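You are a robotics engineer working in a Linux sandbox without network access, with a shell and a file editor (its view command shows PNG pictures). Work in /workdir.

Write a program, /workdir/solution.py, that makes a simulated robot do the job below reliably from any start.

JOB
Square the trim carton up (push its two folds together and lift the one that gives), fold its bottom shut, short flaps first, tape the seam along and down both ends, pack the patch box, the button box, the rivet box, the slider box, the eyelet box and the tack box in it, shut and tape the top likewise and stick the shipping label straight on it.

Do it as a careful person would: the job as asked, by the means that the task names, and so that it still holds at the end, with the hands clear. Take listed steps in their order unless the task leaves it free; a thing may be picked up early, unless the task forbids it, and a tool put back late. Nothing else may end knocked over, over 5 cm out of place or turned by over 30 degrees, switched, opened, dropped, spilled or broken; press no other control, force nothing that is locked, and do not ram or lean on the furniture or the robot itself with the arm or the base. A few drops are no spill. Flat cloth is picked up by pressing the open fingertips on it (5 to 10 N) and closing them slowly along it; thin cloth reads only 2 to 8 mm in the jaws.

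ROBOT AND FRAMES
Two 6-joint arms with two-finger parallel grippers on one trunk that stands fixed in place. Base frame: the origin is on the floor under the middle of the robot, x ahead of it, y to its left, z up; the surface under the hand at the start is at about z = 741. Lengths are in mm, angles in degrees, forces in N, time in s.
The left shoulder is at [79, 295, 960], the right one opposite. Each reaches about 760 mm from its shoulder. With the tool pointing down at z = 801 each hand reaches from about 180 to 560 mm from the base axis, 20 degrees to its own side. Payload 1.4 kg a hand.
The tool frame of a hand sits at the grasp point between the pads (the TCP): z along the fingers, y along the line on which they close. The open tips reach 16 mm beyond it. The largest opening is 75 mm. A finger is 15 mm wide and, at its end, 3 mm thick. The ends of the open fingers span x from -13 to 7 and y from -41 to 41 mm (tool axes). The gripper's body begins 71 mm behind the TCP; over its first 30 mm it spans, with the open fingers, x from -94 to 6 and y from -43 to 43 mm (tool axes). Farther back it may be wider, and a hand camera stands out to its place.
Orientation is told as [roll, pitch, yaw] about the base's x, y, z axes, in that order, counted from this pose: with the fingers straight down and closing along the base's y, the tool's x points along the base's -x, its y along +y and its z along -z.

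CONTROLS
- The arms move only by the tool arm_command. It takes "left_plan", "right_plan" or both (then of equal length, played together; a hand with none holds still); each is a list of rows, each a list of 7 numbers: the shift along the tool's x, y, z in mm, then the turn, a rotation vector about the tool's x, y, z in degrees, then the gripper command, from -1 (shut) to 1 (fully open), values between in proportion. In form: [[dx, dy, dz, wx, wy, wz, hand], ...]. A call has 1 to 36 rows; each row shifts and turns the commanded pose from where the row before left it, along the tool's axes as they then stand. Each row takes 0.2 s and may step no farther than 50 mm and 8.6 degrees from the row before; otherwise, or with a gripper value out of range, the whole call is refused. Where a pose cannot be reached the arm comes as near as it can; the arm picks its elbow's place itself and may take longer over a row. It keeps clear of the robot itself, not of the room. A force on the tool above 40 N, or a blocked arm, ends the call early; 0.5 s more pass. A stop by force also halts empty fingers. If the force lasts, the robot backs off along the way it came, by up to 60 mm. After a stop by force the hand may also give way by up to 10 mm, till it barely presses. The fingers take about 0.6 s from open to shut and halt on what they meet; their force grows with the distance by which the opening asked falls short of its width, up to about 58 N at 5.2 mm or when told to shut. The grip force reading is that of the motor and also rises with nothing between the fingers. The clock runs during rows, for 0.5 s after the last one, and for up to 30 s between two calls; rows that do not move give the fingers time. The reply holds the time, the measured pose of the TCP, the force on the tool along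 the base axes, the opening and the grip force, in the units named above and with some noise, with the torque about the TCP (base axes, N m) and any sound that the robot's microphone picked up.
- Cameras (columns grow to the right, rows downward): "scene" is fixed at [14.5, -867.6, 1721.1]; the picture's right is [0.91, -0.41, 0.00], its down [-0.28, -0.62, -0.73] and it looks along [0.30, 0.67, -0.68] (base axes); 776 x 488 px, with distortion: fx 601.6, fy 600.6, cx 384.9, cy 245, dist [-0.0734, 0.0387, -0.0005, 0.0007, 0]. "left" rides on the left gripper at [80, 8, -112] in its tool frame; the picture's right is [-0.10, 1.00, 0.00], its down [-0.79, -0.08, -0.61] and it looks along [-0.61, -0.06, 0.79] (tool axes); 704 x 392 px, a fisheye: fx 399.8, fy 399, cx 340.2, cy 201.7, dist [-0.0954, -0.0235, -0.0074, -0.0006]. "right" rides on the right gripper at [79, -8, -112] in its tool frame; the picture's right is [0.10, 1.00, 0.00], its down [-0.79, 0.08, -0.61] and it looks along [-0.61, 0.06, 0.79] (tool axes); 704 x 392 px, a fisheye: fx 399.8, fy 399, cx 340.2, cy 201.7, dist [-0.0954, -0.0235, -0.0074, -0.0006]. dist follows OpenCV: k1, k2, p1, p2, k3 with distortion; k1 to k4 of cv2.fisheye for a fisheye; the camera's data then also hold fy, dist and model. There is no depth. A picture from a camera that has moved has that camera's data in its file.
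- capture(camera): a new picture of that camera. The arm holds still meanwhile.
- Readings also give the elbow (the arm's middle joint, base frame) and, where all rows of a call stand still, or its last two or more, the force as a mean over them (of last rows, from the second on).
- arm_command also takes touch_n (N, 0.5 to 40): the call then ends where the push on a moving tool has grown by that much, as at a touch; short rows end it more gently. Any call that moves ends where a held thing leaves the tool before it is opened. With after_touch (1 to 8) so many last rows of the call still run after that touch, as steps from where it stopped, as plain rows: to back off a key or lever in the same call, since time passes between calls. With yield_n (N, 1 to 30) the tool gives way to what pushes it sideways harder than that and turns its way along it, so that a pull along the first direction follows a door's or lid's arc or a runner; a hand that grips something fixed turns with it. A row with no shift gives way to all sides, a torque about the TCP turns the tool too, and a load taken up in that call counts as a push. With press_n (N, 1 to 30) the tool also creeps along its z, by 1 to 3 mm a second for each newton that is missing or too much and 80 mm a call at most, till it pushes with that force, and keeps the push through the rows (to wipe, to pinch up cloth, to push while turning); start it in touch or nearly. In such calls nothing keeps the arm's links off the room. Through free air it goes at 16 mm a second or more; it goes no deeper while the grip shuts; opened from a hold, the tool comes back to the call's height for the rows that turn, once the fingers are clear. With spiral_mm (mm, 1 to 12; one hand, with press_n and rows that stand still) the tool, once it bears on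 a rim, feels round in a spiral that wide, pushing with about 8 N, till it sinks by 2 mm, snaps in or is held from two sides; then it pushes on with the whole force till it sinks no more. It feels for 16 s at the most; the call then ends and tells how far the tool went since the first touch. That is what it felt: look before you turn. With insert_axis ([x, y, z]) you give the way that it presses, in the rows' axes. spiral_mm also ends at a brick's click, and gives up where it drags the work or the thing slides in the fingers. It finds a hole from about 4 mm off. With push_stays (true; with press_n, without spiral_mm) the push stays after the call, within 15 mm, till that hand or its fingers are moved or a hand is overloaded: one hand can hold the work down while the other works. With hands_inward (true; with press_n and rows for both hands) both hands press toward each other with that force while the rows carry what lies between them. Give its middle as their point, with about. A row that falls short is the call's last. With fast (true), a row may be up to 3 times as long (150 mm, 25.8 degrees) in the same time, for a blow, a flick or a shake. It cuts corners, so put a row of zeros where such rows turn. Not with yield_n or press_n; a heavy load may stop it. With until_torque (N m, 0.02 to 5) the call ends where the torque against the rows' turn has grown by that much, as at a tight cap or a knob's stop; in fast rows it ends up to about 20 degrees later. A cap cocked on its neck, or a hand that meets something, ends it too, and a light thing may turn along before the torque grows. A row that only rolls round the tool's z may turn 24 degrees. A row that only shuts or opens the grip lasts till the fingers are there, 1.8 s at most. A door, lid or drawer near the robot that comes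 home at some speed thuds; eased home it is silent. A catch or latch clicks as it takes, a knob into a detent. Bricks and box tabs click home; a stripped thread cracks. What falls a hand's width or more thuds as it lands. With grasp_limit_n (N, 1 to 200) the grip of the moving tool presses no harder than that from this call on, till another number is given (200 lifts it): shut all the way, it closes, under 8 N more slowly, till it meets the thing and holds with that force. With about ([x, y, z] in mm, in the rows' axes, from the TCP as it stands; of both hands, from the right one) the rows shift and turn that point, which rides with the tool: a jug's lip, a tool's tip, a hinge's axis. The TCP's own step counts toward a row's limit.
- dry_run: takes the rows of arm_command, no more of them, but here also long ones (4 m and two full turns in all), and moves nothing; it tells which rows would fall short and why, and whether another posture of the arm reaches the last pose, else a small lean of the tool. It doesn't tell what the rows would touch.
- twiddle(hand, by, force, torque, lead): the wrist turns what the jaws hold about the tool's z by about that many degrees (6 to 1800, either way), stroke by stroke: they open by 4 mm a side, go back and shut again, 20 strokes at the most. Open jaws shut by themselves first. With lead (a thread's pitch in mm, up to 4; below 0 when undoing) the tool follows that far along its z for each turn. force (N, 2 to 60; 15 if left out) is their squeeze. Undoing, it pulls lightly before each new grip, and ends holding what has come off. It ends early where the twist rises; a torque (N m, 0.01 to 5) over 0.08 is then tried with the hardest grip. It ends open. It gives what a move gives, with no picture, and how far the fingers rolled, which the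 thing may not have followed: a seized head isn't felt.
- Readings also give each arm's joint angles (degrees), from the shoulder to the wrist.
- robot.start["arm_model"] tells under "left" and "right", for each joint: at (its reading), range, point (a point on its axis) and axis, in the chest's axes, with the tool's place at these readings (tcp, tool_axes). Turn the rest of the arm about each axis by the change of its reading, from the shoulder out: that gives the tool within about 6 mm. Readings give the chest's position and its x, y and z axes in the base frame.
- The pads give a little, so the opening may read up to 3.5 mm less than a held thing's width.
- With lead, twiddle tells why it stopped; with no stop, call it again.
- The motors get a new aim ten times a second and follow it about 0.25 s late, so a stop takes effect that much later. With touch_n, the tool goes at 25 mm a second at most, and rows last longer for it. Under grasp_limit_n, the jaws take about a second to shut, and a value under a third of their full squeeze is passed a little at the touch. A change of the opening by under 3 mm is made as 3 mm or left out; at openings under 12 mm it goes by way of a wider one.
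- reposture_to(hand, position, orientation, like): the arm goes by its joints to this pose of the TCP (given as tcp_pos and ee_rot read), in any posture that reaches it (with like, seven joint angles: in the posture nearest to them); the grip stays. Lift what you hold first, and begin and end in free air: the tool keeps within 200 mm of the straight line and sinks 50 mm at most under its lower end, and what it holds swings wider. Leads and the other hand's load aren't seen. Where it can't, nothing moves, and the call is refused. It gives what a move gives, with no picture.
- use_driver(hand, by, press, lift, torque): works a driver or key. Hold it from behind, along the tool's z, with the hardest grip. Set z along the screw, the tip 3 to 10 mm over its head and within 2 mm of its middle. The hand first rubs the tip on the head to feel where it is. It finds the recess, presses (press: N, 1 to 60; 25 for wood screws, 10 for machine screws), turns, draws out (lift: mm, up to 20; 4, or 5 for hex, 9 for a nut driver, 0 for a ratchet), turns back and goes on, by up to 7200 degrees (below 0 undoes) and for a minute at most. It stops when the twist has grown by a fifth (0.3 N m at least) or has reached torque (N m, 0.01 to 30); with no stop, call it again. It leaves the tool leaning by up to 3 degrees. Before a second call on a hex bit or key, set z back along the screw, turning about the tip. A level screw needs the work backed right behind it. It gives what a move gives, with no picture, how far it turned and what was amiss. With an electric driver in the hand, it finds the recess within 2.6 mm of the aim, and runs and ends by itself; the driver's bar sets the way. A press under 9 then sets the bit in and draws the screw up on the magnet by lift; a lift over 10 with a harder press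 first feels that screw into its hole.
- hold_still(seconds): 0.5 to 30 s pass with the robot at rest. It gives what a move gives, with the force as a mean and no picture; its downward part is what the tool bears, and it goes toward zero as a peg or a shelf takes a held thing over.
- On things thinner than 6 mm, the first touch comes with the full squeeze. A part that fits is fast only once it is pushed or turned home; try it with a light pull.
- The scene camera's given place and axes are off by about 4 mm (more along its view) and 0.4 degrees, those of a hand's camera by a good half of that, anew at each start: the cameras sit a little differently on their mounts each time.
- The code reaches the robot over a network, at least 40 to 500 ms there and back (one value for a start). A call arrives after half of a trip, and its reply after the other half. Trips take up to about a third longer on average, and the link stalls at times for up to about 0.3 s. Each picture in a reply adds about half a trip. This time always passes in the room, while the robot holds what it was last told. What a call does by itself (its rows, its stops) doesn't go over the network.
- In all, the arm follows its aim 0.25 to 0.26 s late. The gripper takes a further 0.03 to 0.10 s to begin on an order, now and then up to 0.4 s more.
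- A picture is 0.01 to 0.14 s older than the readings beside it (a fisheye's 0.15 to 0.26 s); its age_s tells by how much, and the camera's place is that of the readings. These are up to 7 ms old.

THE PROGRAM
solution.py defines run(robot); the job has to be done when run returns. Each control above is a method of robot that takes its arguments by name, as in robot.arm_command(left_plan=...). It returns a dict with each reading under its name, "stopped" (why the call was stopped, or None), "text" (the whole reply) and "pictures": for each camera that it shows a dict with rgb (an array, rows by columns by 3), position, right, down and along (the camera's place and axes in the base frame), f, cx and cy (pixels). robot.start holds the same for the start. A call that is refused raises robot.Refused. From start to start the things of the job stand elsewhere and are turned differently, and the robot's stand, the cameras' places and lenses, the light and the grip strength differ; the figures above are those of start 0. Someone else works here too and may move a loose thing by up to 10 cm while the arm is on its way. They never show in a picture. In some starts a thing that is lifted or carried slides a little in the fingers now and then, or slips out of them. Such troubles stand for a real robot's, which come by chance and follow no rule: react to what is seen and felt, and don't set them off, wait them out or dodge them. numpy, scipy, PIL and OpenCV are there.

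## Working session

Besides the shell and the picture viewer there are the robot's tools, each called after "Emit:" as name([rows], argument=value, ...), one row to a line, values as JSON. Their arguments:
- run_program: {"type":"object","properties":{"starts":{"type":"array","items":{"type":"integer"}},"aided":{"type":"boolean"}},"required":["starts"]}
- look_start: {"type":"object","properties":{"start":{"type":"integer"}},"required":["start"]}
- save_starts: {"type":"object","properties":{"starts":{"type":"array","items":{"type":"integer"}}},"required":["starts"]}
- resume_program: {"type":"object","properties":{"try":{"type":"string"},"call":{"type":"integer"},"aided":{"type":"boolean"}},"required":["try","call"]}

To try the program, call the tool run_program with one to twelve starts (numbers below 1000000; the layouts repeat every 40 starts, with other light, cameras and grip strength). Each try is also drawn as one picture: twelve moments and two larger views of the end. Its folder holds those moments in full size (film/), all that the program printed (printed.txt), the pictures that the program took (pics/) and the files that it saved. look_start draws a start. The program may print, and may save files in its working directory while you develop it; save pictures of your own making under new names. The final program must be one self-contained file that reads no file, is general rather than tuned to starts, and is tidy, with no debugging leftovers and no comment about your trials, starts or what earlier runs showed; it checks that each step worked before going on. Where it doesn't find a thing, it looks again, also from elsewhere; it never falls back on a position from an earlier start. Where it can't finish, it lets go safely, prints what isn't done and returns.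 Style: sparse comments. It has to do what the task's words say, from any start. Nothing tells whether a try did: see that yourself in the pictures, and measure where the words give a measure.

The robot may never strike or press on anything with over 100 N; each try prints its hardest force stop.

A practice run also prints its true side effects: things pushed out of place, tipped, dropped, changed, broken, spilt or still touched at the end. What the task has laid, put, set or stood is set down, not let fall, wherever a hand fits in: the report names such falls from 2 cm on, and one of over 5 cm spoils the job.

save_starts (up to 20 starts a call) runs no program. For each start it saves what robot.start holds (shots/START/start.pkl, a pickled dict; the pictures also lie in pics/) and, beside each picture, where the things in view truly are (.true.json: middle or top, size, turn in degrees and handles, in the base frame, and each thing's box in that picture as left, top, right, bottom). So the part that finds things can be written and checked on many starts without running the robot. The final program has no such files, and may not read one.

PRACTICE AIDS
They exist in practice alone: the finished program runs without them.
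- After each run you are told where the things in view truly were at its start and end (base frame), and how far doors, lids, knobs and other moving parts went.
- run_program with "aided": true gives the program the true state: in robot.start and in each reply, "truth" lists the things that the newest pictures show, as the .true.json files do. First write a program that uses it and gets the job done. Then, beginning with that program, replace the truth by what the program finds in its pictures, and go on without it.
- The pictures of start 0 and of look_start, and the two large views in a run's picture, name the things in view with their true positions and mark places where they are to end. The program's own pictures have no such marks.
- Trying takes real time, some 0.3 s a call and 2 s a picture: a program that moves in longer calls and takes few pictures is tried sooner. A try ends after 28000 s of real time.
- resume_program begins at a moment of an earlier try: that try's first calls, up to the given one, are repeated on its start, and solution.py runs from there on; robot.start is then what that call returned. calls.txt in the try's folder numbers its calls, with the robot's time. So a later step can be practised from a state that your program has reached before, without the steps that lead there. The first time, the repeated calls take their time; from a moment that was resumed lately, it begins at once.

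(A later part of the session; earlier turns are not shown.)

View /workdir/tmp/m.png

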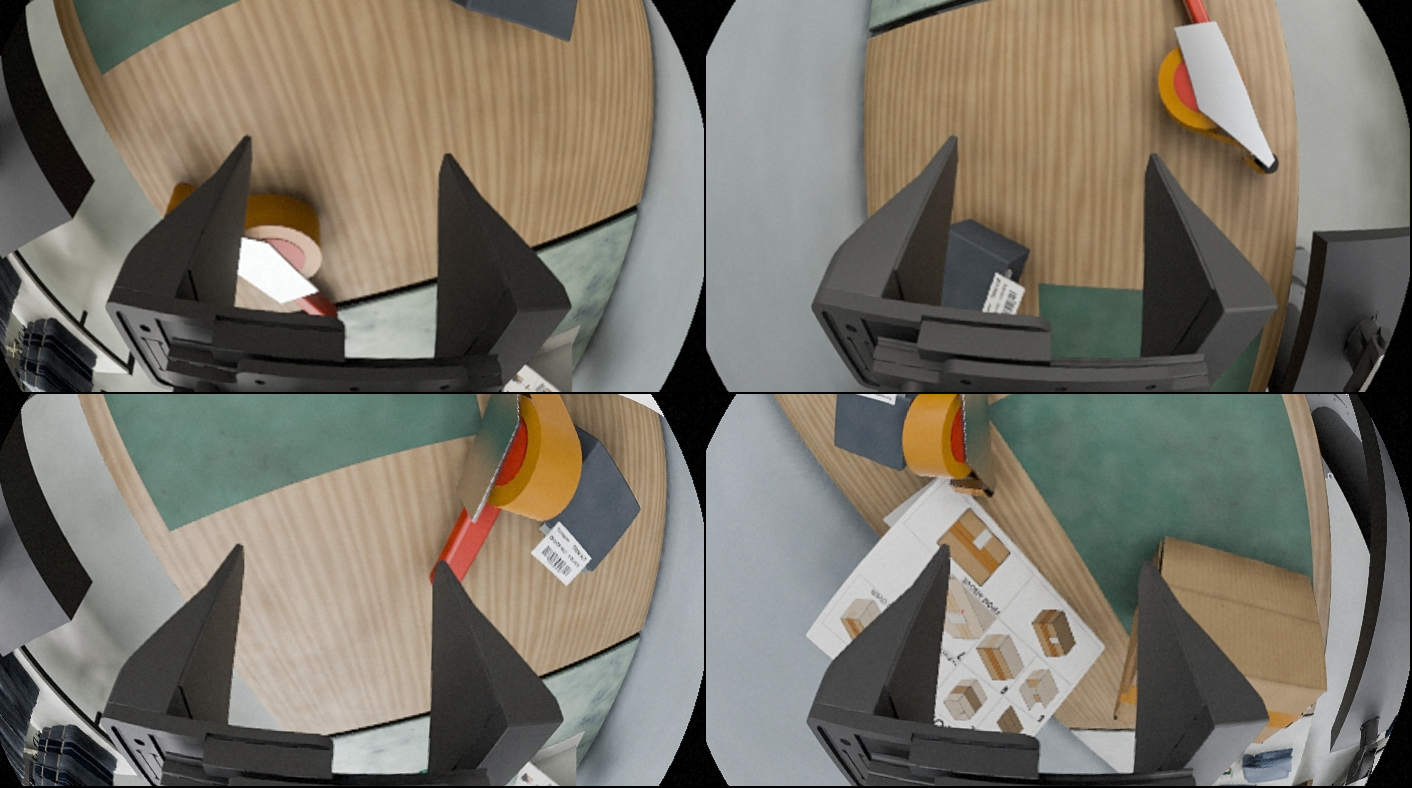

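```bash
cd /workdir && export OMP_NUM_THREADS=1 && python3 - <<'E'
import sys; sys.path.insert(0,'tmp')
from ed import *
sub('devlib.py','220,220,220,173,220]','220,220,220,173,220, 273,268,173,268,223,223,178,223,223,218]')
sub('devlib.py','417,467,467,562,467]','417,467,467,562,467, 612,517,612,512,462,612,512,467,512,417]')
sub('devlib.py','665,640,680,655,655],','665,640,680,655,655, 744,744,632,734,690,692,636,698,682,664], leaf={20:(49,-2),21:(76,-1),22:(20,10),23:(-56,-2),24:(-37,0),25:(146,2),26:(56,1),27:(-72,-6),28:(-27,-1),29:(-178,5)},')
sub('devlib.py','(516,-362),(580,-399)]','(516,-362),(580,-399),(609,-307),(588,-416),(442,-306),(540,-406),(486,-451),(547,-315),(568,-332),(522,-450),(500,-415),(643,-555)]')
sub('stubs.py','''    return block(V(LAYOUT["foot"][k], LAYOUT["edge"][k] - 600, TABLE) + slope @ V(half[0], 0, -70), half + V(10, 4, 73), slope)''','''    y, yaw = LAYOUT["leaf"].get(k, (LAYOUT["edge"][k] - 600, 0)); slope = rz(yaw) @ slope
    return block(V(LAYOUT["foot"][k], y, TABLE) + slope @ V(half[0], 0, -70), half + V(10, 4, 73), slope)''')
sub('mk.py','% 20))','% 40))')
E
sed -n '1,200p' runs/092_start21/log.txt | cut -c1-150 | grep -v -E "drag|both|WARN" | head -60
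```

```text
#30 calibration: 4738 pairs, median miss 0.51 px
#30 survey
#30 leaflet 744,76,741 -1
#30 patch box found 700,344,759 57 h36 e -3,7,1 0.7 tilt 0 sup 44,90,927 36,91,306 15,65,213 31,37,285
#30 button box found 398,182,758 124 h34 e 1,1,1 1.5 tilt 0 sup 29,50,330
#30 rivet box found 510,217,756 70 h30 e 1,3,1 0.2 tilt 0 sup 23,45,352
#30 slider box found 598,210,756 115 h30 e 4,2,1 -0.5 tilt 0 sup 29,60,321
#30 eyelet box found 689,-36,755 -5 h28 e -6,0,1 -5.2 tilt 0 sup 19,24,368
#30 tack box found 359,322,755 62 h28 e 1,4,1 1.8 tilt 0 sup 24,33,352
#30 found table 268 517 -767
     carton C 425,-135,747 yaw 12 up 0,-100,0 sh 2 fl 0,0,0,0|0,0,0,0 e 1,2,-1 0.4 sh 0 fl 0,0,0,0
     gun 546,-590,769 -5
     label 588,-410,815 -174 e -1,-6,0 -1.3 tilt 0
     patch box 700,344,759 57 h36 e -3,7,1 0.7 tilt 0
     button box 398,182,758 124 h34 e 1,1,1 1.5 tilt 0
     rivet box 510,217,756 70 h30 e 1,3,1 0.2 tilt 0
     slider box 598,210,756 115 h30 e 4,2,1 -0.5 tilt 0
     eyelet box 689,-36,755 -5 h28 e -6,0,1 -5.2 tilt 0
     tack box 359,322,755 62 h28 e 1,4,1 1.8 tilt 0 sup 32,0,463
== 0 look the table over: call 30, t=44 (real 154)
#30 shift button box left (1, -1, 0, 0) from [398.  181.5] to [410. 420.]
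#33 button box 399,181,755 122 h34 e 0,0,-2 0.2 tilt 0 sup 27,95,49
#33 rivet box 511,218,756 70 h30 e 3,2,1 0.2 tilt 0 sup 22,77,47
#36 button box 399,181,757 122 h34 e 0,0,0 0.2 tilt 0 sup 27,91,50
#39 grasped button box (1, -1, 0, 0) w 44.3
#45 button box 411,421,757 -76 h34 e -3,-4,0 -0.8 tilt 0 sup 25,93,49
#45 shift rivet box left (1, 1, 0, 0) from [510.9 218.1] to [470. 340.]
#47 rivet box 510,219,756 70 h30 e 3,3,1 0.2 tilt 0 sup 22,87,50
#47 slider box 598,210,756 115 h30 e 4,2,1 -0.5 tilt 0 sup 28,88,43 28,88,43
#51 rivet box 509,218,755 71 h30 e 2,3,0 1.1 tilt 0 sup 22,87,51
#54 grasped rivet box (1, 1, 0, 0) w 41.9
#60 rivet box 469,341,756 -73 h30 e 0,-2,1 1.5 tilt 0 sup 21,88,51
#60 shift slider box left (0, 1, 15, 0) from [598.5 210.3] to [510. 440.]
#62 slider box 601,209,752 116 h30 e 2,0,-3 0.2 tilt 0 sup 30,85,56
#66 slider box 602,210,752 116 h30 e 3,-2,-3 0.2 tilt 0 sup 25,80,49
#69 grasped slider box (0, 1, 15, 0) w 59.2
#75 slider box 512,440,755 104 h30 e 1,1,0 0.1 tilt 0 sup 29,85,56
#75 flat carton from 425,-135,747 12 room -32 to 400,-110,747 0 room 22
#88 watch C 403,-115,747 yaw 2 up 0,-100,0 sh 2 fl 0,0,0,0|0,0,0,0 e -1,1,-2 -0.1 sh 0 fl 0,0,0,0 sup 37,0,73
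#88 flat carton from 403,-115,747 2 room 22 to 400,-110,747 0 room 22
== 1 make room for the carton: call 88, t=162 (real 120)
#88 flat carton from 403,-115,747 2 room 22 to 400,-110,747 0 room 22
#108 watch C 413,-73,809 yaw 0 up 0,-100,0 sh 49 fl 0,0,0,0|0,0,0,0 e -2,-1,1 -0.2 sh 1 fl 0,0,0,0 sup 29,0,75
#118 over | l u-365 h67 F 0,0 | r u-83 h100 F 0,-11
#123 watch C 412,-18,830 yaw 1 up 0,-100,0 sh 87 fl 0,0,0,0|0,0,0,0 e 1,0,1 -0.0 sh 0 fl 0,0,0,0 sup 26,0,81
== 2 square the carton up: call 123, t=235 (real 94)
#123 clamp [9. 6.] ((-1, 65), (-1, 70))
#126 carry | l 384,112,918 F -1,-8,2 | r 392,-144,921 F -1,9,1
#127 carry | l 379,119,888 F 0,-10,0 | r 385,-136,890 F 0,10,-1
#131 watch C 376,-10,878 yaw 2 up 0,0,100 sh 88 fl 0,0,0,0|0,0,0,0 e 1,-1,1 0.1 sh -0 fl 0,0,0,0 sup 21,0,92
== 3 stand it bottom up: call 131, t=261 (real 28)
#131 gun room 40
#133 gun 539,-594,769 -7 e -10,3,0 -0.9 tilt 0 sup 29,90,51
#136 gun 532,-592,769 -6 e -17,4,0 0.2 tilt 0 sup 26,44,46
#146 gun 363,-492,769 45 e -2,1,0 -0.3 tilt 0 sup 39,86,55
== 4 get the tape gun ready: call 146, t=286 (real 28)
#147 at the flaps
#148 fold 0 extra 0.9 -1.1 l in -1 up 3 r in 0 up 5
#149 fold 15 extra 1.2 -1.5 l in -1 up 3 r in -2 up 2
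#150 fold 28 extra 0.2 -1.5 l in -1 up 3 r in 2 up 0
```

View /workdir/shots/21/pics/000_scene.png

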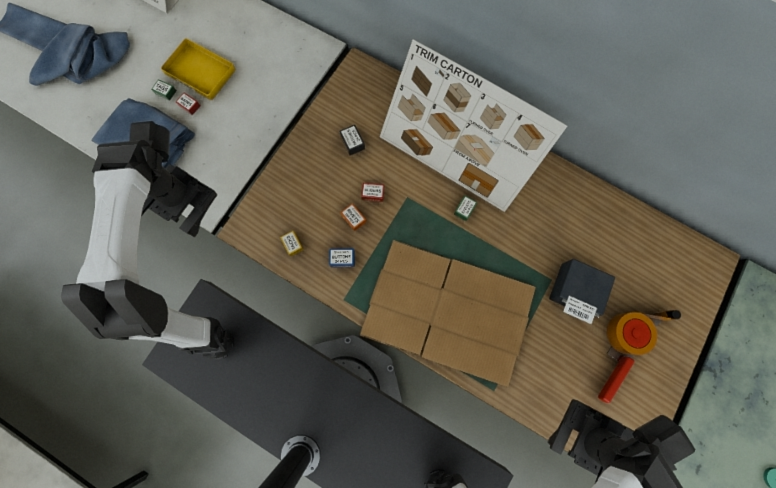

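```bash
cd /workdir/tmp && export OMP_NUM_THREADS=1 && cat > d5.py <<'E'
from st import *
job=jobat('092_start21',88); a=job.arms; n='eyelet box'; box=job.boxes[n]; job.mind_boxes(n)
with a.supposing(OPEN):
    print(list(job.free_grips(box)))
    for s in SIDES:
      for axis in (1,0):
        for flip in (1,-1):
          for tw in (0,15,-15,30,-30):
            for lean in (25,35,42,50,58,65):
                ps=approach(box_grip(box,axis,flip,lean,tw)); qs=[a.kin[s].rough(*p[:2]) for p in ps]
                if all(q is not None for q in qs): print(s,axis,flip,tw,lean,'ease %.0f'%a.ease(s,ps),I(qs[0]),[nearest(a,s,q,None,1)[0] for q in qs[:2]])
E
python3 d5.py | cut -c1-170
```

```text
[]
left 1 1 0 58 ease -64 33,87,28,11,113,16 [(-31, 'carton9-cam@532,-22,752'), (13, 'carton9-cam@460,-15,797')]
left 1 1 0 65 ease -68 34,81,45,-8,116,13 [(-34, 'table0-cam@534,-22,733'), (-14, 'carton9-cam@458,-15,769')]
left 1 1 -15 58 ease -51 30,80,43,0,98,5 [(-25, 'carton9-cam@541,18,752'), (15, 'carton9-cam@474,43,797')]
left 1 1 -15 65 ease -68 30,77,55,-16,99,4 [(-34, 'table0-cam@543,18,733'), (-12, 'carton9-cam@471,44,769')]
left 1 1 -30 58 ease -46 27,80,43,-1,83,-5 [(-23, 'table0-cam@560,55,752'), (17, 'carton10-cam@502,96,797')]
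left 1 1 -30 65 ease -68 27,77,55,-17,82,-4 [(-34, 'table0-cam@562,53,733'), (-10, 'carton10-cam@499,98,769')]
right 1 1 0 58 ease -63 28,81,40,6,118,19 [(-31, 'carton9-cam@532,-22,752'), (13, 'carton9-cam@461,-15,797')]
right 1 1 0 65 ease -68 29,78,52,-10,121,16 [(-34, 'table0-cam@534,-22,733'), (-14, 'carton9-cam@458,-15,769')]
right 1 1 15 50 ease -22 25,82,32,17,102,10 [(-11, 'carton9-cam@534,-63,774'), (43, 'carton8-cam@470,-74,829')]
right 1 1 15 58 ease -66 26,75,53,-5,103,8 [(-33, 'carton9-cam@534,-63,752'), (11, 'carton8-cam@463,-75,797')]
right 1 1 15 65 ease -68 26,74,62,-20,105,7 [(-34, 'table0-cam@536,-62,733'), (-16, 'carton9-cam@460,-75,769')]
right 1 1 30 50 ease -20 22,80,37,13,88,-2 [(-10, 'carton8-cam@546,-102,774'), (42, 'carton8-cam@487,-129,829')]
right 1 1 30 58 ease -52 22,74,56,-7,88,-1 [(-26, 'carton8-cam@546,-102,752'), (11, 'carton8-cam@481,-132,797')]
right 1 1 30 65 ease -68 22,73,65,-22,88,-1 [(-34, 'table0-cam@548,-101,733'), (-16, 'carton8-cam@478,-133,769')]
right 0 -1 -30 58 ease -46 16,84,32,12,58,-23 [(-23, 'table0-cam@598,-165,752'), (13, 'carton8-cam@557,-223,797')]
right 0 -1 -30 65 ease -68 15,80,47,-6,55,-19 [(-34, 'table0-cam@600,-163,733'), (-12, 'carton8-cam@555,-226,769')]
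```

```bash
cd /workdir && export OMP_NUM_THREADS=1 && python3 - <<'E'
import sys; sys.path.insert(0,'tmp')
from ed import *
sub('src/h_boxes.py','for lean in (0, 15, -15, 30, -30, -45) for','for lean in (0, 15, -15, 30, -30, -45, -55, -65, -72) for')
sub('src/h_boxes.py','itertools.product((45, 75), (0, 30,','itertools.product((45, 75, 105), (0, 30,')
sub('src/f_job.py','return (412, max(-52, footprint(self.arms.room["feeder"])[:, 1].max() + 155)), 52','return (423, max(-52, footprint(self.arms.room["feeder"])[:, 1].max() + 155)), 50')
E
cd tmp; cat > d6.py <<'E'
from st import *
import time
job=jobat('092_start21',88); a=job.arms; n='eyelet box'; job.mind_boxes(n)
for p,yaw in (((689,-36),-5),((700,0),40),((715,30),90),((720,-100),0),((722,150),20)):
    box=box_at(job.boxes[n],p,yaw); t=time.time(); r=job.plan_nudge(box); print(p,r and (r[0],r[1],I(r[2][0])),'%.0fs'%(time.time()-t))
E
python3 d6.py; cat > g1.py <<'E'
from st import *
def show_route(job,target):
    a=job.arms; q=a.solve('right',*target[:2]); calls=[0]
    c=a.route({'right':q},28,500); out=[]
    for t in np.linspace(0,1,9):
        p,R=a.kin['right'].chain(c(t)['right'])[:2]; G=R@job.gun_held[1]; com=p+R@job.gun_held[0]+G@V(45,15,0); out.append('%s/%d'%(I(com-EZ*TABLE),np.degrees(np.arccos(G[2,2]))))
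    print('  ',' '.join(out)); a.sent['right']=a.nominal['right'].chain(q-a.error['right'][:6]-a.kin['right'].sag(q)-a.droop('right',q))[:2]; a.last['right_joint angles']=list(np.insert(q,2,0)); a.correct(a.error)
if __name__=='__main__':
  for run,n in (('092_start26',309),('092_start29',691),('092_start23',0),('092_start25',0)):
    if not n: n=[int(l.split()[0][1:]) for l in open('../runs/%s/log.txt'%run) if 'roll (170' in l][-1]+3
    job=jobat(run,n); pose=holding(job.gun_held,*job.gun); print(run,n,I(job.gun[0]),job.table.near,I(job.arms.aim('right')))
    show_route(job,raised(pose,40))
    for h in (150,220):
      job=jobat(run,n); print(h,I(job.arms.solve('right',*raised(pose,h)))); show_route(job,raised(pose,h))
E
python3 g1.py
```

```text
(689, -36) None 1s
(700, 0) None 1s
(715, 30) None 1s
(720, -100) None 1s
(722, 150) None 1s
092_start26 309 353,-503,769 178.0 68,-1,68,44,111,-9
   291,29,444/89 407,-79,417/88 446,-200,372/85 437,-299,314/79 403,-361,252/69 370,-387,197/54 357,-398,155/35 365,-420,119/17 375,-460,68/0
150 -55,24,99,61,70,80
   291,29,444/89 341,-63,395/75 360,-153,346/63 355,-228,302/51 342,-281,263/40 338,-320,229/30 346,-357,201/21 361,-403,181/11 375,-460,178/0
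220 -55,21,87,76,70,80
   291,29,444/89 332,1,427/86 377,-46,404/80 415,-112,374/72 437,-189,340/62 438,-269,306/50 422,-340,278/35 398,-401,259/19 375,-460,248/0
092_start29 691 370,-500,769 218.0 67,-1,67,45,110,-9
   295,29,444/89 387,6,455/97 471,-42,458/99 531,-113,442/96 558,-200,402/88 551,-288,346/76 520,-368,279/60 474,-432,193/35 393,-458,68/0
150 -53,24,97,61,70,84
   295,29,444/89 297,-7,367/73 304,-41,321/62 329,-73,297/53 373,-117,285/45 422,-187,274/37 452,-282,254/27 444,-383,222/15 393,-458,178/0
220 -53,21,85,76,70,84
   295,29,444/89 351,-4,421/88 399,-50,390/82 433,-109,355/73 451,-176,321/61 453,-245,293/48 443,-314,273/32 423,-385,259/16 393,-458,248/0
092_start23 625 355,-493,769 268.0 70,-8,94,26,113,-8
   295,40,362/89 409,-75,346/88 443,-201,312/84 425,-303,265/78 381,-363,213/67 340,-381,169/52 328,-382,139/34 347,-400,114/16 369,-448,68/0
150 -55,27,93,67,71,70
   295,40,362/89 344,16,350/86 396,-34,328/80 437,-105,297/71 457,-190,262/61 451,-274,227/49 425,-344,199/35 394,-399,183/18 369,-448,178/0
220 -55,24,80,82,71,70
   295,40,362/89 347,-11,321/81 382,-75,285/71 400,-143,257/61 403,-207,239/50 398,-266,231/38 391,-322,231/25 383,-381,238/12 369,-448,248/0
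092_start25 689 359,-498,769 223.0 67,-9,95,25,111,-8
   300,34,359/89 382,29,413/96 464,-69,446/98 507,-215,443/95 492,-364,406/86 434,-473,342/73 375,-518,258/55 356,-505,164/32 380,-455,68/0
150 -55,24,97,63,70,80
   300,34,359/89 360,1,339/87 410,-49,309/82 443,-113,275/73 456,-184,241/61 451,-254,213/47 435,-321,195/32 412,-387,185/16 380,-455,178/0
220 -55,21,85,78,70,80
   300,34,359/89 347,-21,314/80 377,-83,278/71 392,-144,252/61 397,-201,236/50 398,-256,231/38 399,-314,233/26 395,-379,240/13 380,-455,248/0
```

```bash
cd /workdir/tmp && export OMP_NUM_THREADS=1 && cat > d7.py <<'E'
from st import *
job=jobat('092_start21',88); a=job.arms; n='eyelet box'; job.mind_boxes(n); box=job.boxes[n]
for far, aside in itertools.product((45, 75,105), (0, 30, 60,  90)):
    way = rz(aside) @ unit(V(420, 330, 0) - box[0] * V(1, 1, 0))
    nearly, goal = ((box[0] + way * length, *box[1:]) for length in (far - 15, far))
    with a.supposing(OPEN): print(far,aside,I(goal[0]),job.has_room(goal),list(job.free_grips(nearly))[:2])
for s,aside in (('left',30),('right',60),('right',90)):
  way = rz(aside) @ unit(V(420, 330, 0) - box[0] * V(1, 1, 0))
  with a.supposing(SHUT):
    for lean in (-45,-55,-65,-72):
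      for spin in range(0,360,30):
        ps=approach(box_nudge(box,way,lean,spin)); qs=[a.kin[s].rough(*p[:2]) for p in ps]
        if all(q is not None for q in qs) and a.ease(s,ps)>-15: print(s,aside,lean,spin,'ease %.0f'%a.ease(s,ps),I(qs[0]),[nearest(a,s,q,None,1)[0] for q in qs[:2]])
print(box_nudge(box,way,-45,0)[1][:,2],way)
E
python3 d7.py | cut -c1-150
```

```text
45 0 662,0,755 True []
45 30 648,-18,755 True []
45 60 644,-41,755 True [('right', (1, 1, 42, 30))]
45 90 653,-63,755 True [('right', (1, 1, 42, 15)), ('right', (1, 1, 42, 30))]
75 0 645,24,755 True [('left', (1, 1, 42, 0)), ('left', (1, 1, 42, -15))]
75 30 620,-6,755 True [('left', (1, 1, 42, 0)), ('left', (1, 1, 42, -15))]
75 60 614,-44,755 True [('left', (1, 1, 42, -15)), ('left', (1, 1, 42, -30))]
75 90 629,-80,755 True [('right', (1, 1, 42, 0)), ('right', (1, 1, 35, 15))]
105 0 627,49,755 True [('left', (1, 1, 35, 0)), ('left', (1, 1, 42, 0))]
105 30 593,6,755 True [('left', (1, 1, 35, 0)), ('left', (1, 1, 42, 0))]
105 60 585,-48,755 True [('left', (1, 1, 42, 0)), ('left', (1, 1, 42, -15))]
105 90 604,-98,755 True [('right', (1, 1, 35, 0)), ('right', (1, 1, 42, 0))]
[-0.6 -0.4 -0.7] [-0.8 -0.6  0. ]
```

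```bash
cd /workdir && export OMP_NUM_THREADS=1 && python3 - <<'E'
import sys; sys.path.insert(0,'tmp')
from ed import *
sub('src/h_boxes.py','(0, 15, -15, 30, -30, -45, -55, -65, -72)','(0, 15, -15, 30, -30, 45, -45, 55, 65)')
sub('src/g_tape.py','''    def put_gun(self, gun):
        arms = self.arms
        pose = holding(self.gun_held, *gun)
        arms.travel(right=raised(pose, 40), speed=0.7)
        arms.go(right=raised(pose, 3), step=12)
''','''    def above(self, pose, height):
        return self.arms.first_in_reach("right", *(raised(pose, by) for by in range(height, 39, -20)))

    def put_gun(self, gun, height=40):
        arms = self.arms
        pose = holding(self.gun_held, *gun)
        arms.travel(right=self.above(pose, height), speed=0.7)
        arms.go(right=[raised(pose, by) for by in (40, 25, 12, 3)], step=25)
''')
sub('src/g_tape.py','''    def take_gun(self, flip):''','''    def take_gun(self, flip, height=40):''')
sub('src/g_tape.py','''        arms.go(right=raised(pose, 40), step=15)''','''        arms.go(right=[raised(pose, 12), raised(pose, 25), self.above(pose, height)], step=25)''')
sub('src/g_tape.py','self.take_gun(-1)','self.take_gun(-1, 160)')
sub('src/g_tape.py','self.put_gun(rest)','self.put_gun(rest, 160)')
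E
cd tmp; python3 d6.py; cd ..; grep -B2 -A12 -E "^#26[0-9] roll \(108" runs/092_start20/log.txt | cut -c1-220; grep -E "^ *(268|66[5-9])" runs/092_start20/calls.txt | cut -c1-400
```

```text
(689, -36) ('left', (array([-1. , -0.1,  0. ]), 55, 60), '644,-41,755') 0s
(700, 0) ('left', (array([-0.6,  0.8,  0. ]), 55, 240), '651,57,755') 0s
(715, 30) ('left', (array([-0.7,  0.7,  0. ]), 55, 240), '662,83,755') 0s
(720, -100) ('right', (array([-0.9,  0.4,  0. ]), 65, 270), '652,-68,755') 0s
(722, 150) ('left', (array([-0.9,  0.5,  0. ]), 45, 60), '683,173,755') 0s
#263 roll (65, 12, 24, 1, -7) at 74,-1,8 F 0,-1,-7 w 21.8 lean 22
#264 roll (92, 12, 33, 1, -6) at 100,-4,8 F 0,0,-5 w 21.8 lean 31
#265 roll (108, 12, 40, 0, -5) at 110,-2,8 F 0,0,-3 w 21.8 lean 39
#266 roll (124, 10, 47, 0, -2) at 130,-4,6 F 0,0,0 w 21.8 lean 45
#267 roll (136, -4, 51) at 136,-4,5 F 0,0,0 w 21.8 lean 50
  SHORT #268 right row 2 (row 2: the arm would meet the robot's body; short by 6.0 mm and 0.0 degrees)
#268 TROUBLE an arm was stopped tape:1871>run_tape:1832>roll:1347>go:405>play:385
  SHORT #271 right row 1 (row 1: the arm would meet the robot's body; short by 12.0 mm and 1.0 degrees)
  KEY #272 heard snap
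#277 WARN drift right [-0.2 -2.2 -1.3  1.3  1.2  1.2]
#282 watch C 413,-60,878 yaw 53 up 0,0,100 sh 88 fl 90,99,90,99|0,0,0,0 e 1,-1,0 0.1 sh 0 fl 0,0,0,1 sup 24,0,165
#297 search tape gun
#297 gun room 38 sup 43,59,104
#299 gun 358,-505,769 40 e 1,-3,0 0.3 tilt 0 sup 34,100,21
#302 gun 354,-508,769 40 e -3,-3,0 -0.3 tilt 0 sup 31,97,19
268 579.1 s arm_command
665 1313.4 s arm_command
666 1314.7 s arm_command
667 1316.3 s arm_command
668 1317.1 s arm_command
669 1318.8 s arm_command
```

```bash
cd /workdir && export OMP_NUM_THREADS=1 && python3 - <<'E'
import sys; sys.path.insert(0,'tmp')
from ed import *
sub('src/a_math.py','''class Failed(Exception):
    pass
''','''class Failed(Exception):
    pass


class HeldBack(Failed):
    pass
''')
sub('src/b_arms.py','''                raise Failed("an arm was stopped")''','''                raise (Failed if self.last["stopped"] else HeldBack)("an arm was stopped")''')
sub('src/e_grips.py','''            self.arms.go(right=self.gun(*row), step=8)
''','''            with suppress(HeldBack):
                self.arms.go(right=self.gun(*row), step=8)
''')
between('src/f_job.py','''    def let_go(self):''','''            arms.release(s)
            if arms.clearance''','''    def put_back(self, s):
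        """Sets what a hand holds down where it was taken."""
        arms = self.arms
        for away in (V(15, 0, 70), V(45, 0, 30), V(-30, 0, 40)):
            with suppress(Failed):
                arms.go(step=15, **{s: (arms.pose(s)[0] + away, arms.pose(s)[1])})
            with suppress(Failed):
                arms.travel(speed=0.7, **{s: raised(self.taken_at[s], 45)})
                arms.release(s)
                arms.go(step=12, **{s: raised(self.taken_at[s], 2)})
            if arms.holds[s] is None:
                return
        raise Failed("a held thing cannot be set down")

    def let_go(self):
        """Puts back what the hands hold, opens them and draws back those that are down among the things."""
        arms = self.arms
        if self.carton:
            self.expect(self.carton)
        for s in sorted(SIDES, key=lambda s: arms.holds[s] is not None):
            if arms.holds[s] is not None:
                self.put_back(s)
''')
E
sed -n '/== 0/,/== 6/p' runs/092_start29/log.txt | grep -E "shift|nudge|TROUBLE|==|flat|found|NONE" | sed 's/:[0-9]*>/>/g' | cut -c1-150; grep "^     .* box" runs/092_start29/log.txt | head -6
```

```text
== 0 look the table over: call 30, t=56 (real 181)
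#30 shift button box left (1, -1, 0, -15) from [276.2  52.3] to [350. 360.]
#46 shift rivet box left (1, -1, 0, 0) from [397.7 147.2] to [530. 360.]
#61 shift slider box left (1, 1, 0, 0) from [397.7  59.7] to [270. 300.]
#76 flat carton from 448,-223,747 33 room -99 to 400,-110,747 0 room 23
#89 flat carton from 397,-123,747 3 room 22 to 400,-110,747 0 room 23
#89 nudge left (array([-0.7,  0.8,  0. ]), 15, 90) from [611.8 109.5] to [582.3 143.5] room 15
#99 eyelet box NONE sup -15,-100,7 -15,-100,7
#99 TROUBLE the eyelet box is not where it was make_room>clear_work_area>free>nudge>leave_box>see_box:1908
#117 eyelet box found 496,122,755 30 h28 e -3,2,1 0.3 tilt 0 sup 30,39,179
#117 shift eyelet box right (1, 1, 35, 0) from [495.8 121.5] to [410. 200.]
#132 shift eyelet box right (1, 1, 35, 0) from [407.8 199.1] to [410. 160.]
#147 shift eyelet box right (1, 1, 35, 0) from [413.9 161.9] to [410. 200.]
#161 shift eyelet box right (1, 1, 35, 0) from [411.9 202.6] to [410. 160.]
#176 shift eyelet box right (1, 1, 35, 0) from [411.9 160.1] to [410. 200.]
#191 shift eyelet box right (1, 1, 35, 0) from [409.1 198.3] to [410. 160.]
#201 TROUBLE a held thing slipped out of the fingers make_room>clear_work_area>shift_one>pick>go>play:383
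#221 eyelet box found 399,189,755 32 h28 e -2,1,1 0.0 tilt 0 sup 31,38,169
#221 shift eyelet box right (1, 1, 35, 0) from [399.2 188.7] to [430. 200.]
#237 shift eyelet box right (1, 1, 35, 0) from [429.1 200.5] to [410. 160.]
#252 shift eyelet box right (1, 1, 35, 0) from [411.5 161.3] to [410. 200.]
#267 shift eyelet box right (1, 1, 35, 0) from [410.2 200.5] to [410. 160.]
#282 shift eyelet box right (1, 1, 35, 0) from [412.8 159.1] to [410. 200.]
#297 shift eyelet box right (1, 1, 35, 0) from [409.7 199.4] to [410. 160.]
#312 shift eyelet box right (1, 1, 35, 0) from [411.3 163.1] to [410. 200.]
#326 shift eyelet box right (1, 1, 35, 0) from [410.1 200.4] to [410. 160.]
#341 shift eyelet box right (1, 1, 35, 0) from [410.4 161.4] to [410. 200.]
#356 shift eyelet box right (1, 1, 35, 0) from [410.9 201.5] to [410. 160.]
#371 shift eyelet box right (1, 1, 35, 0) from [413.9 161.9] to [410. 200.]
#386 shift eyelet box right (1, 1, 35, 0) from [410.2 200.9] to [410. 160.]
#401 shift eyelet box right (1, 1, 35, 0) from [410.5 159.6] to [410. 200.]
#415 shift eyelet box right (1, 1, 35, 0) from [410.8 201.6] to [410. 160.]
#430 flat carton from 398,-125,747 3 room -22 to 355,-80,747 5 room 23
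#443 flat carton from 356,-78,747 6 room 23 to 355,-80,747 5 room 23
#443 shift eyelet box right (1, 1, 35, 0) from [411.9 161.5] to [410. 200.]
#459 shift eyelet box right (1, 1, 35, 0) from [412.2 201.9] to [370. 220.]
#474 shift eyelet box right (1, 1, 35, 0) from [372.3 222.6] to [410. 200.]
#489 shift eyelet box left (1, 1, 0, 0) from [413.3 204.1] to [550. 280.]
== 1 make room for the carton: call 505, t=1130 (real 1148)
#505 flat carton from 356,-78,747 6 room 23 to 400,-110,747 0 room 23
== 2 square the carton up: call 541, t=1217 (real 107)
== 3 stand it bottom up: call 557, t=1270 (real 55)
== 4 get the tape gun ready: call 572, t=1299 (real 30)
== 5 fold the short bottom flaps: call 606, t=1357 (real 77)
== 6 fold the long bottom flaps: call 644, t=1435 (real 89)
     patch box 636,220,759 32 h36 e -3,2,1 0.4 tilt 0
     button box 276,52,758 146 h34 e 2,-1,0 -0.8 tilt 1
     rivet box 398,147,756 140 h30 e 0,0,1 -0.5 tilt 0
     slider box 398,60,756 31 h30 e -2,1,1 0.3 tilt 0
     eyelet box 612,110,755 -9 h28 e -4,-1,1 -0.5 tilt 0
     tack box 440,312,755 122 h28 e 0,0,1 -0.9 tilt 0 sup 28,0,432
```

View /workdir/shots/29/pics/000_scene.png

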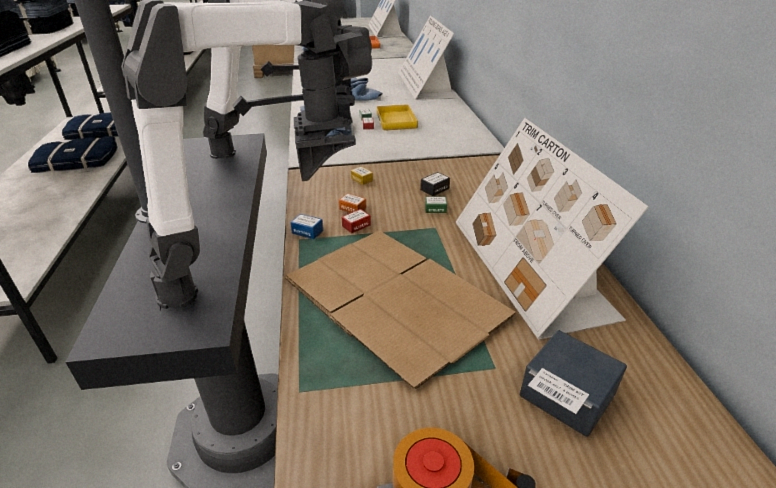

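```bash
cd /workdir && export OMP_NUM_THREADS=1 && python3 - <<'E'
import sys; sys.path.insert(0,'tmp')
from ed import *
sub('src/f_job.py','''def in_work_area(spot):
    return spot[1] < np.interp(spot[0], (520, 660), (300, 190))
''','''def intrusion(spot):
    """How far a spot lies inside the area that the work on the carton takes."""
    return max(0, np.interp(spot[0], (520, 660), (300, 190)) - spot[1])
''')
between('src/h_boxes.py','''    def plan_shift(self, name, keep_free):''','''            if plan:
                s, how, goal = plan
                note("shift''','''    def plan_shift(self, name):
        """The hand, grip and goal that move a box out of the work area and to where it can be packed, as far as may be; or None."""
        arms, box = self.arms, self.boxes[name]
        self.mind_boxes(name)
        others = np.array([b[0][:2] for b in arms.room["boxes"]] + [(0, 0)])
        grid = [V(x, y) for x in range(270, 641, 20) for y in range(100, 561, 20) if x > self.table.near + 45 and y < self.table.left - 28]

        def elbow_room(spot):
            return np.linalg.norm(others - spot, axis=1).min()

        def merit(spot):
            far = norm(spot - V(60, 300))
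            return min(elbow_room(spot), 100) - abs(far - 370) / 6 - max(far - 485, 0) - abs(spot[1] - 380) / 20

        def options(s, how, spot):
            goals = (box_at(box, spot, yaw) for yaw in range(0, 360, 15))
            goals = [goal for goal in goals if apart([goal], arms.room["boxes"]) > 12 and self.has_room(goal)]
            rooms = [arms.ease(s, approach(box_grip(goal, *how), 70), 7) for goal in goals]
            return [(min(room, self.packing_grip(goal)[0]), (s, how, goal)) for room, goal in zip(rooms, goals) if room > 8]

        grid = sorted((p for p in grid if norm(p - box[0][:2]) > 30 and elbow_room(p) > 60), key=merit, reverse=True)
        grips = list(itertools.islice(self.free_grips(box), 5))
        if grips and grips[0][0] == "left":
            depths = [0, *range(20, int(intrusion(box[0])) - 29, 20)]
            tiers = [[p for p in grid if depth - 20 < intrusion(p) <= depth] for depth in depths]
        else:
            tiers = [[p for p in grid if norm(p - V(60, -300)) < 660]]
        for spots in tiers:
            plans = []
            for (s, how), spot in itertools.product(grips, spots[:40]):
                plans += options(s, how, spot) if s == grips[0][0] else []
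                if any(room > 8 for room, _ in plans):
                    break
            if plans:
                return best(plans)
        return None

    def shift_one(self, names):
        """Moves the first of these boxes that can be moved; tells whether there was one."""
        for name in names:
            with self.arms.supposing(OPEN):
                plan = self.plan_shift(name)
''')
sub('src/h_boxes.py','def free(self, names, keep_free):','def free(self, names):')
sub('src/h_boxes.py','self.shift_one(names, keep_free) or any(map(self.nudge, names)) or self.shift_one(self.neighbours(names), keep_free)','self.shift_one(names) or any(map(self.nudge, names)) or self.shift_one(self.neighbours(names))')
between('src/h_boxes.py','    def clear_work_area(self, move):','    def pack(self, name):','''    def clear_work_area(self, move, depth):
        for _ in range(14):
            names = sorted((name for name, box in self.boxes.items() if intrusion(box[0]) > depth), key=lambda name: self.boxes[name][0][0])
            if not names or not move(names):
                break
        self.mind_boxes()

    def make_room(self):
        self.clear_work_area(self.shift_one, 5)
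        self.centre_flat_carton()
        self.clear_work_area(self.free, 45)
        self.clear_work_area(self.shift_one, 5)

''')
sub('src/h_boxes.py','self.free([name], lambda spot: spot[1] < 250)','self.free([name])')
E
./allmock.sh "20 21 22 23 24 25 26 27 28 29"; ./report.sh "20 21 22 23 24 25 26 27 28 29" 4 load-carton
```

```text
-- 20: TypeError: 'Carton' object is not subscriptable centre_flat_carton>drag>watch> sh1 400,-95,747 0 room 22 
-- 21: TypeError: 'Carton' object is not subscriptable centre_flat_carton>drag>watch> sh3 400,-95,747 0 room 22 
-- 22: TypeError: 'Carton' object is not subscriptable centre_flat_carton>drag>watch> sh2 310,-95,747 0 room 3 
! #59 r:cam-fixed0=-18
! #60 r:cam-fixed0=-20
! #61 r:cam-fixed0=-20
! #62 r:cam-fixed0=-17
-- 23: TypeError: 'Carton' object is not subscriptable centre_flat_carton>drag>watch> sh3 400,-95,747 0 room 22 
-- 24: TypeError: 'Carton' object is not subscriptable centre_flat_carton>drag>watch> sh5 355,-110,747 0 room 24 
-- 25: TypeError: 'Carton' object is not subscriptable centre_flat_carton>drag>watch> sh1 385,-95,747 0 room 22 
-- 26: TypeError: 'Carton' object is not subscriptable carry_out>square_up>watch> sh6 400,-95,747 0 room 22
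400,-95,747 0 room 22 
-- 27: TypeError: 'Carton' object is not subscriptable carry_out>square_up>watch> sh6 385,-95,747 0 room 22
385,-95,747 0 room 22 
-- 28: TypeError: 'Carton' object is not subscriptable centre_flat_carton>drag>watch> sh3 355,-110,747 0 room 24 
-- 29: TypeError: 'Carton' object is not subscriptable centre_flat_carton>drag>watch> sh4 400,-95,747 0 room 22 
```

```bash
cd /workdir && export OMP_NUM_THREADS=1 && sed -i 's/wide=False): return level(guess)/wide=False): return 0.3, level(guess)/' stubs.py && time ./allmock.sh "$(seq 0 29)"; ./report.sh "$(seq 0 29)" 3 "load-carton" | cut -c1-150
```

```text
-- 0: mock ok, 1180 s (cpu 27)  sh5 400,-95,747 0 room 22
400,-95,747 0 room 22
400,-95,747 0 room 22 [22 22][7 5][23 25][29 30][14 14][10 11][27 23][22 23]
! #273 guard:arm/finger=50
! #274 guard:arm/finger=52
! #275 guard:arm/finger=52
-- 1: mock ok, 1185 s (cpu 28)  sh5 370,-95,747 0 room 22
370,-95,747 0 room 22
370,-95,747 0 room 22 [19 19][7 5][23 25][29 30][14 14][10 11][27 23][22 23]
! #258 guard:arm/finger=50
! #259 guard:arm/finger=52
! #260 guard:arm/finger=52
-- 2: mock ok, 1132 s (cpu 27)  sh3 385,-95,747 0 room 22
385,-95,747 0 room 22
385,-95,747 0 room 22 [18 18][7 5][23 25][29 30][14 14][10 11][27 23][22 23]
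! #258 guard:arm/finger=50
! #259 guard:arm/finger=52
! #260 guard:arm/finger=52
-- 3: mock ok, 1186 s (cpu 27)  sh5 400,-95,747 0 room 22
400,-95,747 0 room 22
400,-95,747 0 room 22 [22 22][7 5][23 25][29 30][14 14][10 11][27 23][22 23]
! #113 l:body-boxes4=8
! #258 guard:arm/finger=50
! #259 guard:arm/finger=52
-- 4: mock ok, 1210 s (cpu 30)  sh6 400,-110,747 0 room 25
400,-110,747 0 room 25
400,-110,747 0 room 25 [22 22][7 5][23 25][29 30][14 14][10 11][27 23][22 23]
! #140 l:body-boxes1=7
! #285 guard:arm/finger=50
! #286 guard:arm/finger=52
-- 5: mock ok, 1137 s (cpu 25)  sh3 400,-95,747 0 room 22
400,-95,747 0 room 22
400,-95,747 0 room 22 [22 22][7 5][23 25][29 30][14 14][10 11][27 23][22 23]
! #1 l:joint=5
! #232 guard:arm/finger=50
! #233 guard:arm/finger=52
-- 6: mock ok, 1169 s (cpu 30)  sh5 385,-95,747 0 room 22
385,-95,747 0 room 22
385,-95,747 0 room 22 [18 18][7 5][23 25][29 30][14 14][10 11][27 23][22 23]
! #69 l:cam-fixed0=6
! #258 guard:arm/finger=50
! #259 guard:arm/finger=52
-- 7: mock ok, 1201 s (cpu 30)  sh6 370,-95,747 0 room 22
370,-95,747 0 room 22 [19 20][7 5][23 25][29 30][14 14][10 11][27 23][22 23]
! #102 r:body-feeder1=5
! #103 r:body-feeder1=7
! #274 guard:arm/finger=50
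-- 8: mock ok, 1193 s (cpu 29)  sh5 310,-110,747 0 room 22
310,-110,747 0 room 22
310,-110,747 0 room 22 [32 32][7 5][23 25][29 30][14 14][10 11][27 23][22 23]
! #36 r:finger-fixed0=7
! #287 guard:arm/finger=50
! #288 guard:arm/finger=52
-- 9: mock ok, 1183 s (cpu 29)  sh5 385,-95,747 0 room 22
385,-95,747 0 room 22
385,-95,747 0 room 22 [18 18][7 5][23 25][29 30][14 14][10 11][27 23][22 23]
! #36 l:cam-fixed0=5
! #37 l:cam-fixed0=5
! #38 l:cam-fixed0=5
-- 10: mock ok, 1170 s (cpu 29)  sh4 385,-110,747 0 room 25
385,-110,747 0 room 25
385,-110,747 0 room 25 [18 18][7 5][23 25][29 30][14 14][10 11][27 23][22 23]
! #128 l:body-boxes1=7
! #273 guard:arm/finger=50
! #274 guard:arm/finger=51
-- 11: mock ok, 1134 s (cpu 28)  sh3 310,-110,747 0 room 22
310,-110,747 0 room 22
310,-110,747 0 room 22 [32 32][7 5][23 25][29 30][14 14][10 11][27 23][22 23]
! #260 guard:arm/finger=50
! #261 guard:arm/finger=52
! #262 guard:arm/finger=52
-- 12: mock ok, 1220 s (cpu 29)  sh7 370,-95,747 0 room 21
370,-95,747 0 room 21
370,-95,747 0 room 21 [19 19][7 5][23 25][29 30][14 14][10 11][27 23][22 23]
! #36 l:finger-boxes1=4
! #90 r:finger-boxes4=6
! #168 l:body-boxes3=6
-- 13: mock ok, 1197 s (cpu 27)  sh5 370,-95,747 0 room 22
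370,-95,747 0 room 22
370,-95,747 0 room 22 [19 19][7 5][23 25][29 30][14 14][10 11][27 23][22 23]
! #90 l:body-boxes0=7
! #101 l:body-boxes0=0
! #246 guard:arm/finger=50
-- 14: mock ok, 1192 s (cpu 29)  sh5 310,-110,747 0 room 22
310,-110,747 0 room 22
310,-110,747 0 room 22 [32 32][7 5][23 25][29 30][14 14][10 11][27 23][22 23]
! #85 l:cam-fixed0=2
! #86 l:cam-fixed0=-5
! #87 l:cam-fixed0=-6
-- 15: mock ok, 1200 s (cpu 29)  sh6 400,-110,747 0 room 24
400,-110,747 0 room 24 [18 18][7 5][23 25][29 30][14 14][10 11][27 23][22 23]
! #273 guard:arm/finger=50
! #274 guard:arm/finger=52
! #275 guard:arm/finger=52
-- 16: mock ok, 1193 s (cpu 27)  sh5 355,-95,747 0 room 21
355,-95,747 0 room 21
355,-95,747 0 room 21 [20 20][7 5][23 25][29 30][14 14][10 11][27 23][22 23]
! #128 l:body-boxes0=4 l:body-boxes1=8
! #274 guard:arm/finger=50
! #275 guard:arm/finger=52
-- 17: mock ok, 1183 s (cpu 27)  sh5 400,-95,747 0 room 22
400,-95,747 0 room 22
400,-95,747 0 room 22 [22 18][7 5][23 25][29 30][14 14][10 11][27 23][22 23]
! #272 guard:arm/finger=50
! #273 guard:arm/finger=51
! #274 guard:arm/finger=52
-- 18: mock ok, 1146 s (cpu 26)  sh3 355,-110,747 0 room 24
355,-110,747 0 room 24
355,-110,747 0 room 24 [20 20][7 5][23 25][29 30][14 14][10 11][27 23][22 20]
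! #259 guard:arm/finger=50
! #260 guard:arm/finger=52
! #261 guard:arm/finger=52
-- 19: mock ok, 1177 s (cpu 26)  sh5 400,-95,747 0 room 22
400,-95,747 0 room 22
400,-95,747 0 room 22 [22 22][7 5][23 25][29 30][14 14][10 11][27 23][22 23]
! #131 l:body-boxes0=7
! #142 l:body-boxes0=0
! #287 guard:arm/finger=50
-- 20: mock ok, 1167 s (cpu 24)  sh4 400,-95,747 0 room 22
400,-95,747 0 room 22
400,-95,747 0 room 22 [22 22][7 5][23 25][29 30][14 14][10 11][27 23][22 23]
! #232 guard:arm/finger=50
! #233 guard:arm/finger=52
! #234 guard:arm/finger=52
-- 21: mock ok, 1226 s (cpu 26)  sh6 400,-95,747 0 room 22
400,-95,747 0 room 22
400,-95,747 0 room 22 [22 22][7 5][23 25][29 30][14 14][10 11][27 23][22 23]
! #294 guard:arm/finger=50
! #295 guard:arm/finger=51
! #296 guard:arm/finger=52
-- 22: mock ok, 1135 s (cpu 28)  sh2 310,-95,747 0 room 3
310,-95,747 0 room 3
310,-95,747 0 room 3 [32 32][7 5][23 25][29 30][14 14][10 11][27 21][22 15]
! #59 r:cam-fixed0=-18
! #60 r:cam-fixed0=-20
! #61 r:cam-fixed0=-20
-- 23: mock ok, 1168 s (cpu 27)  sh4 400,-95,747 0 room 22
400,-95,747 0 room 22
400,-95,747 0 room 22 [22 22][7 5][23 25][29 30][14 14][10 11][27 23][22 23]
! #259 guard:arm/finger=50
! #260 guard:arm/finger=52
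! #261 guard:arm/finger=52
-- 24: mock ok, 1222 s (cpu 29)  sh6 355,-110,747 0 room 24
355,-110,747 0 room 24
355,-110,747 0 room 24 [20 20][7 5][23 25][29 30][14 14][10 11][27 23][22 23]
! #288 guard:arm/finger=50
! #289 guard:arm/finger=51
! #290 guard:arm/finger=52
-- 25: mock ok, 1129 s (cpu 27)  sh2 385,-95,747 0 room 22
385,-95,747 0 room 22
385,-95,747 0 room 22 [18 18][7 5][23 25][29 30][14 14][10 11][27 23][22 23]
! #232 guard:arm/finger=50
! #233 guard:arm/finger=52
! #234 guard:arm/finger=52
-- 26: mock ok, 1203 s (cpu 28)  sh6 400,-95,747 0 room 22
400,-95,747 0 room 22 [25 26][7 5][23 25][29 30][14 14][10 11][27 23][22 23]
! #288 guard:arm/finger=50
! #289 guard:arm/finger=52
! #290 guard:arm/finger=52
-- 27: mock ok, 1214 s (cpu 29)  sh7 385,-95,747 0 room 22
385,-95,747 0 room 22 [19 33][7 5][23 25][29 30][14 14][10 11][27 23][22 23]
! #286 guard:arm/finger=50
! #287 guard:arm/finger=52
! #288 guard:arm/finger=52
-- 28: mock ok, 1157 s (cpu 28)  sh4 355,-110,747 0 room 24
355,-110,747 0 room 24
355,-110,747 0 room 24 [20 20][7 5][23 25][29 30][14 14][10 11][27 23][22 23]
! #258 guard:arm/finger=50
! #259 guard:arm/finger=52
! #260 guard:arm/finger=52
-- 29: Failed: the label is out of reach carry_out>lay_label>take_label> sh5 400,-95,747 0 room 22
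400,-95,747 0 room 22
400,-95,747 0 room 22 [22 22][7 5][23 25][29 30][14 14][10 11][27 23][22 23]
! #275 guard:arm/finger=50
! #276 guard:arm/finger=52
! #277 guard:arm/finger=52
real	7m8.370s
user	14m0.092s
sys	0m2.444s
```

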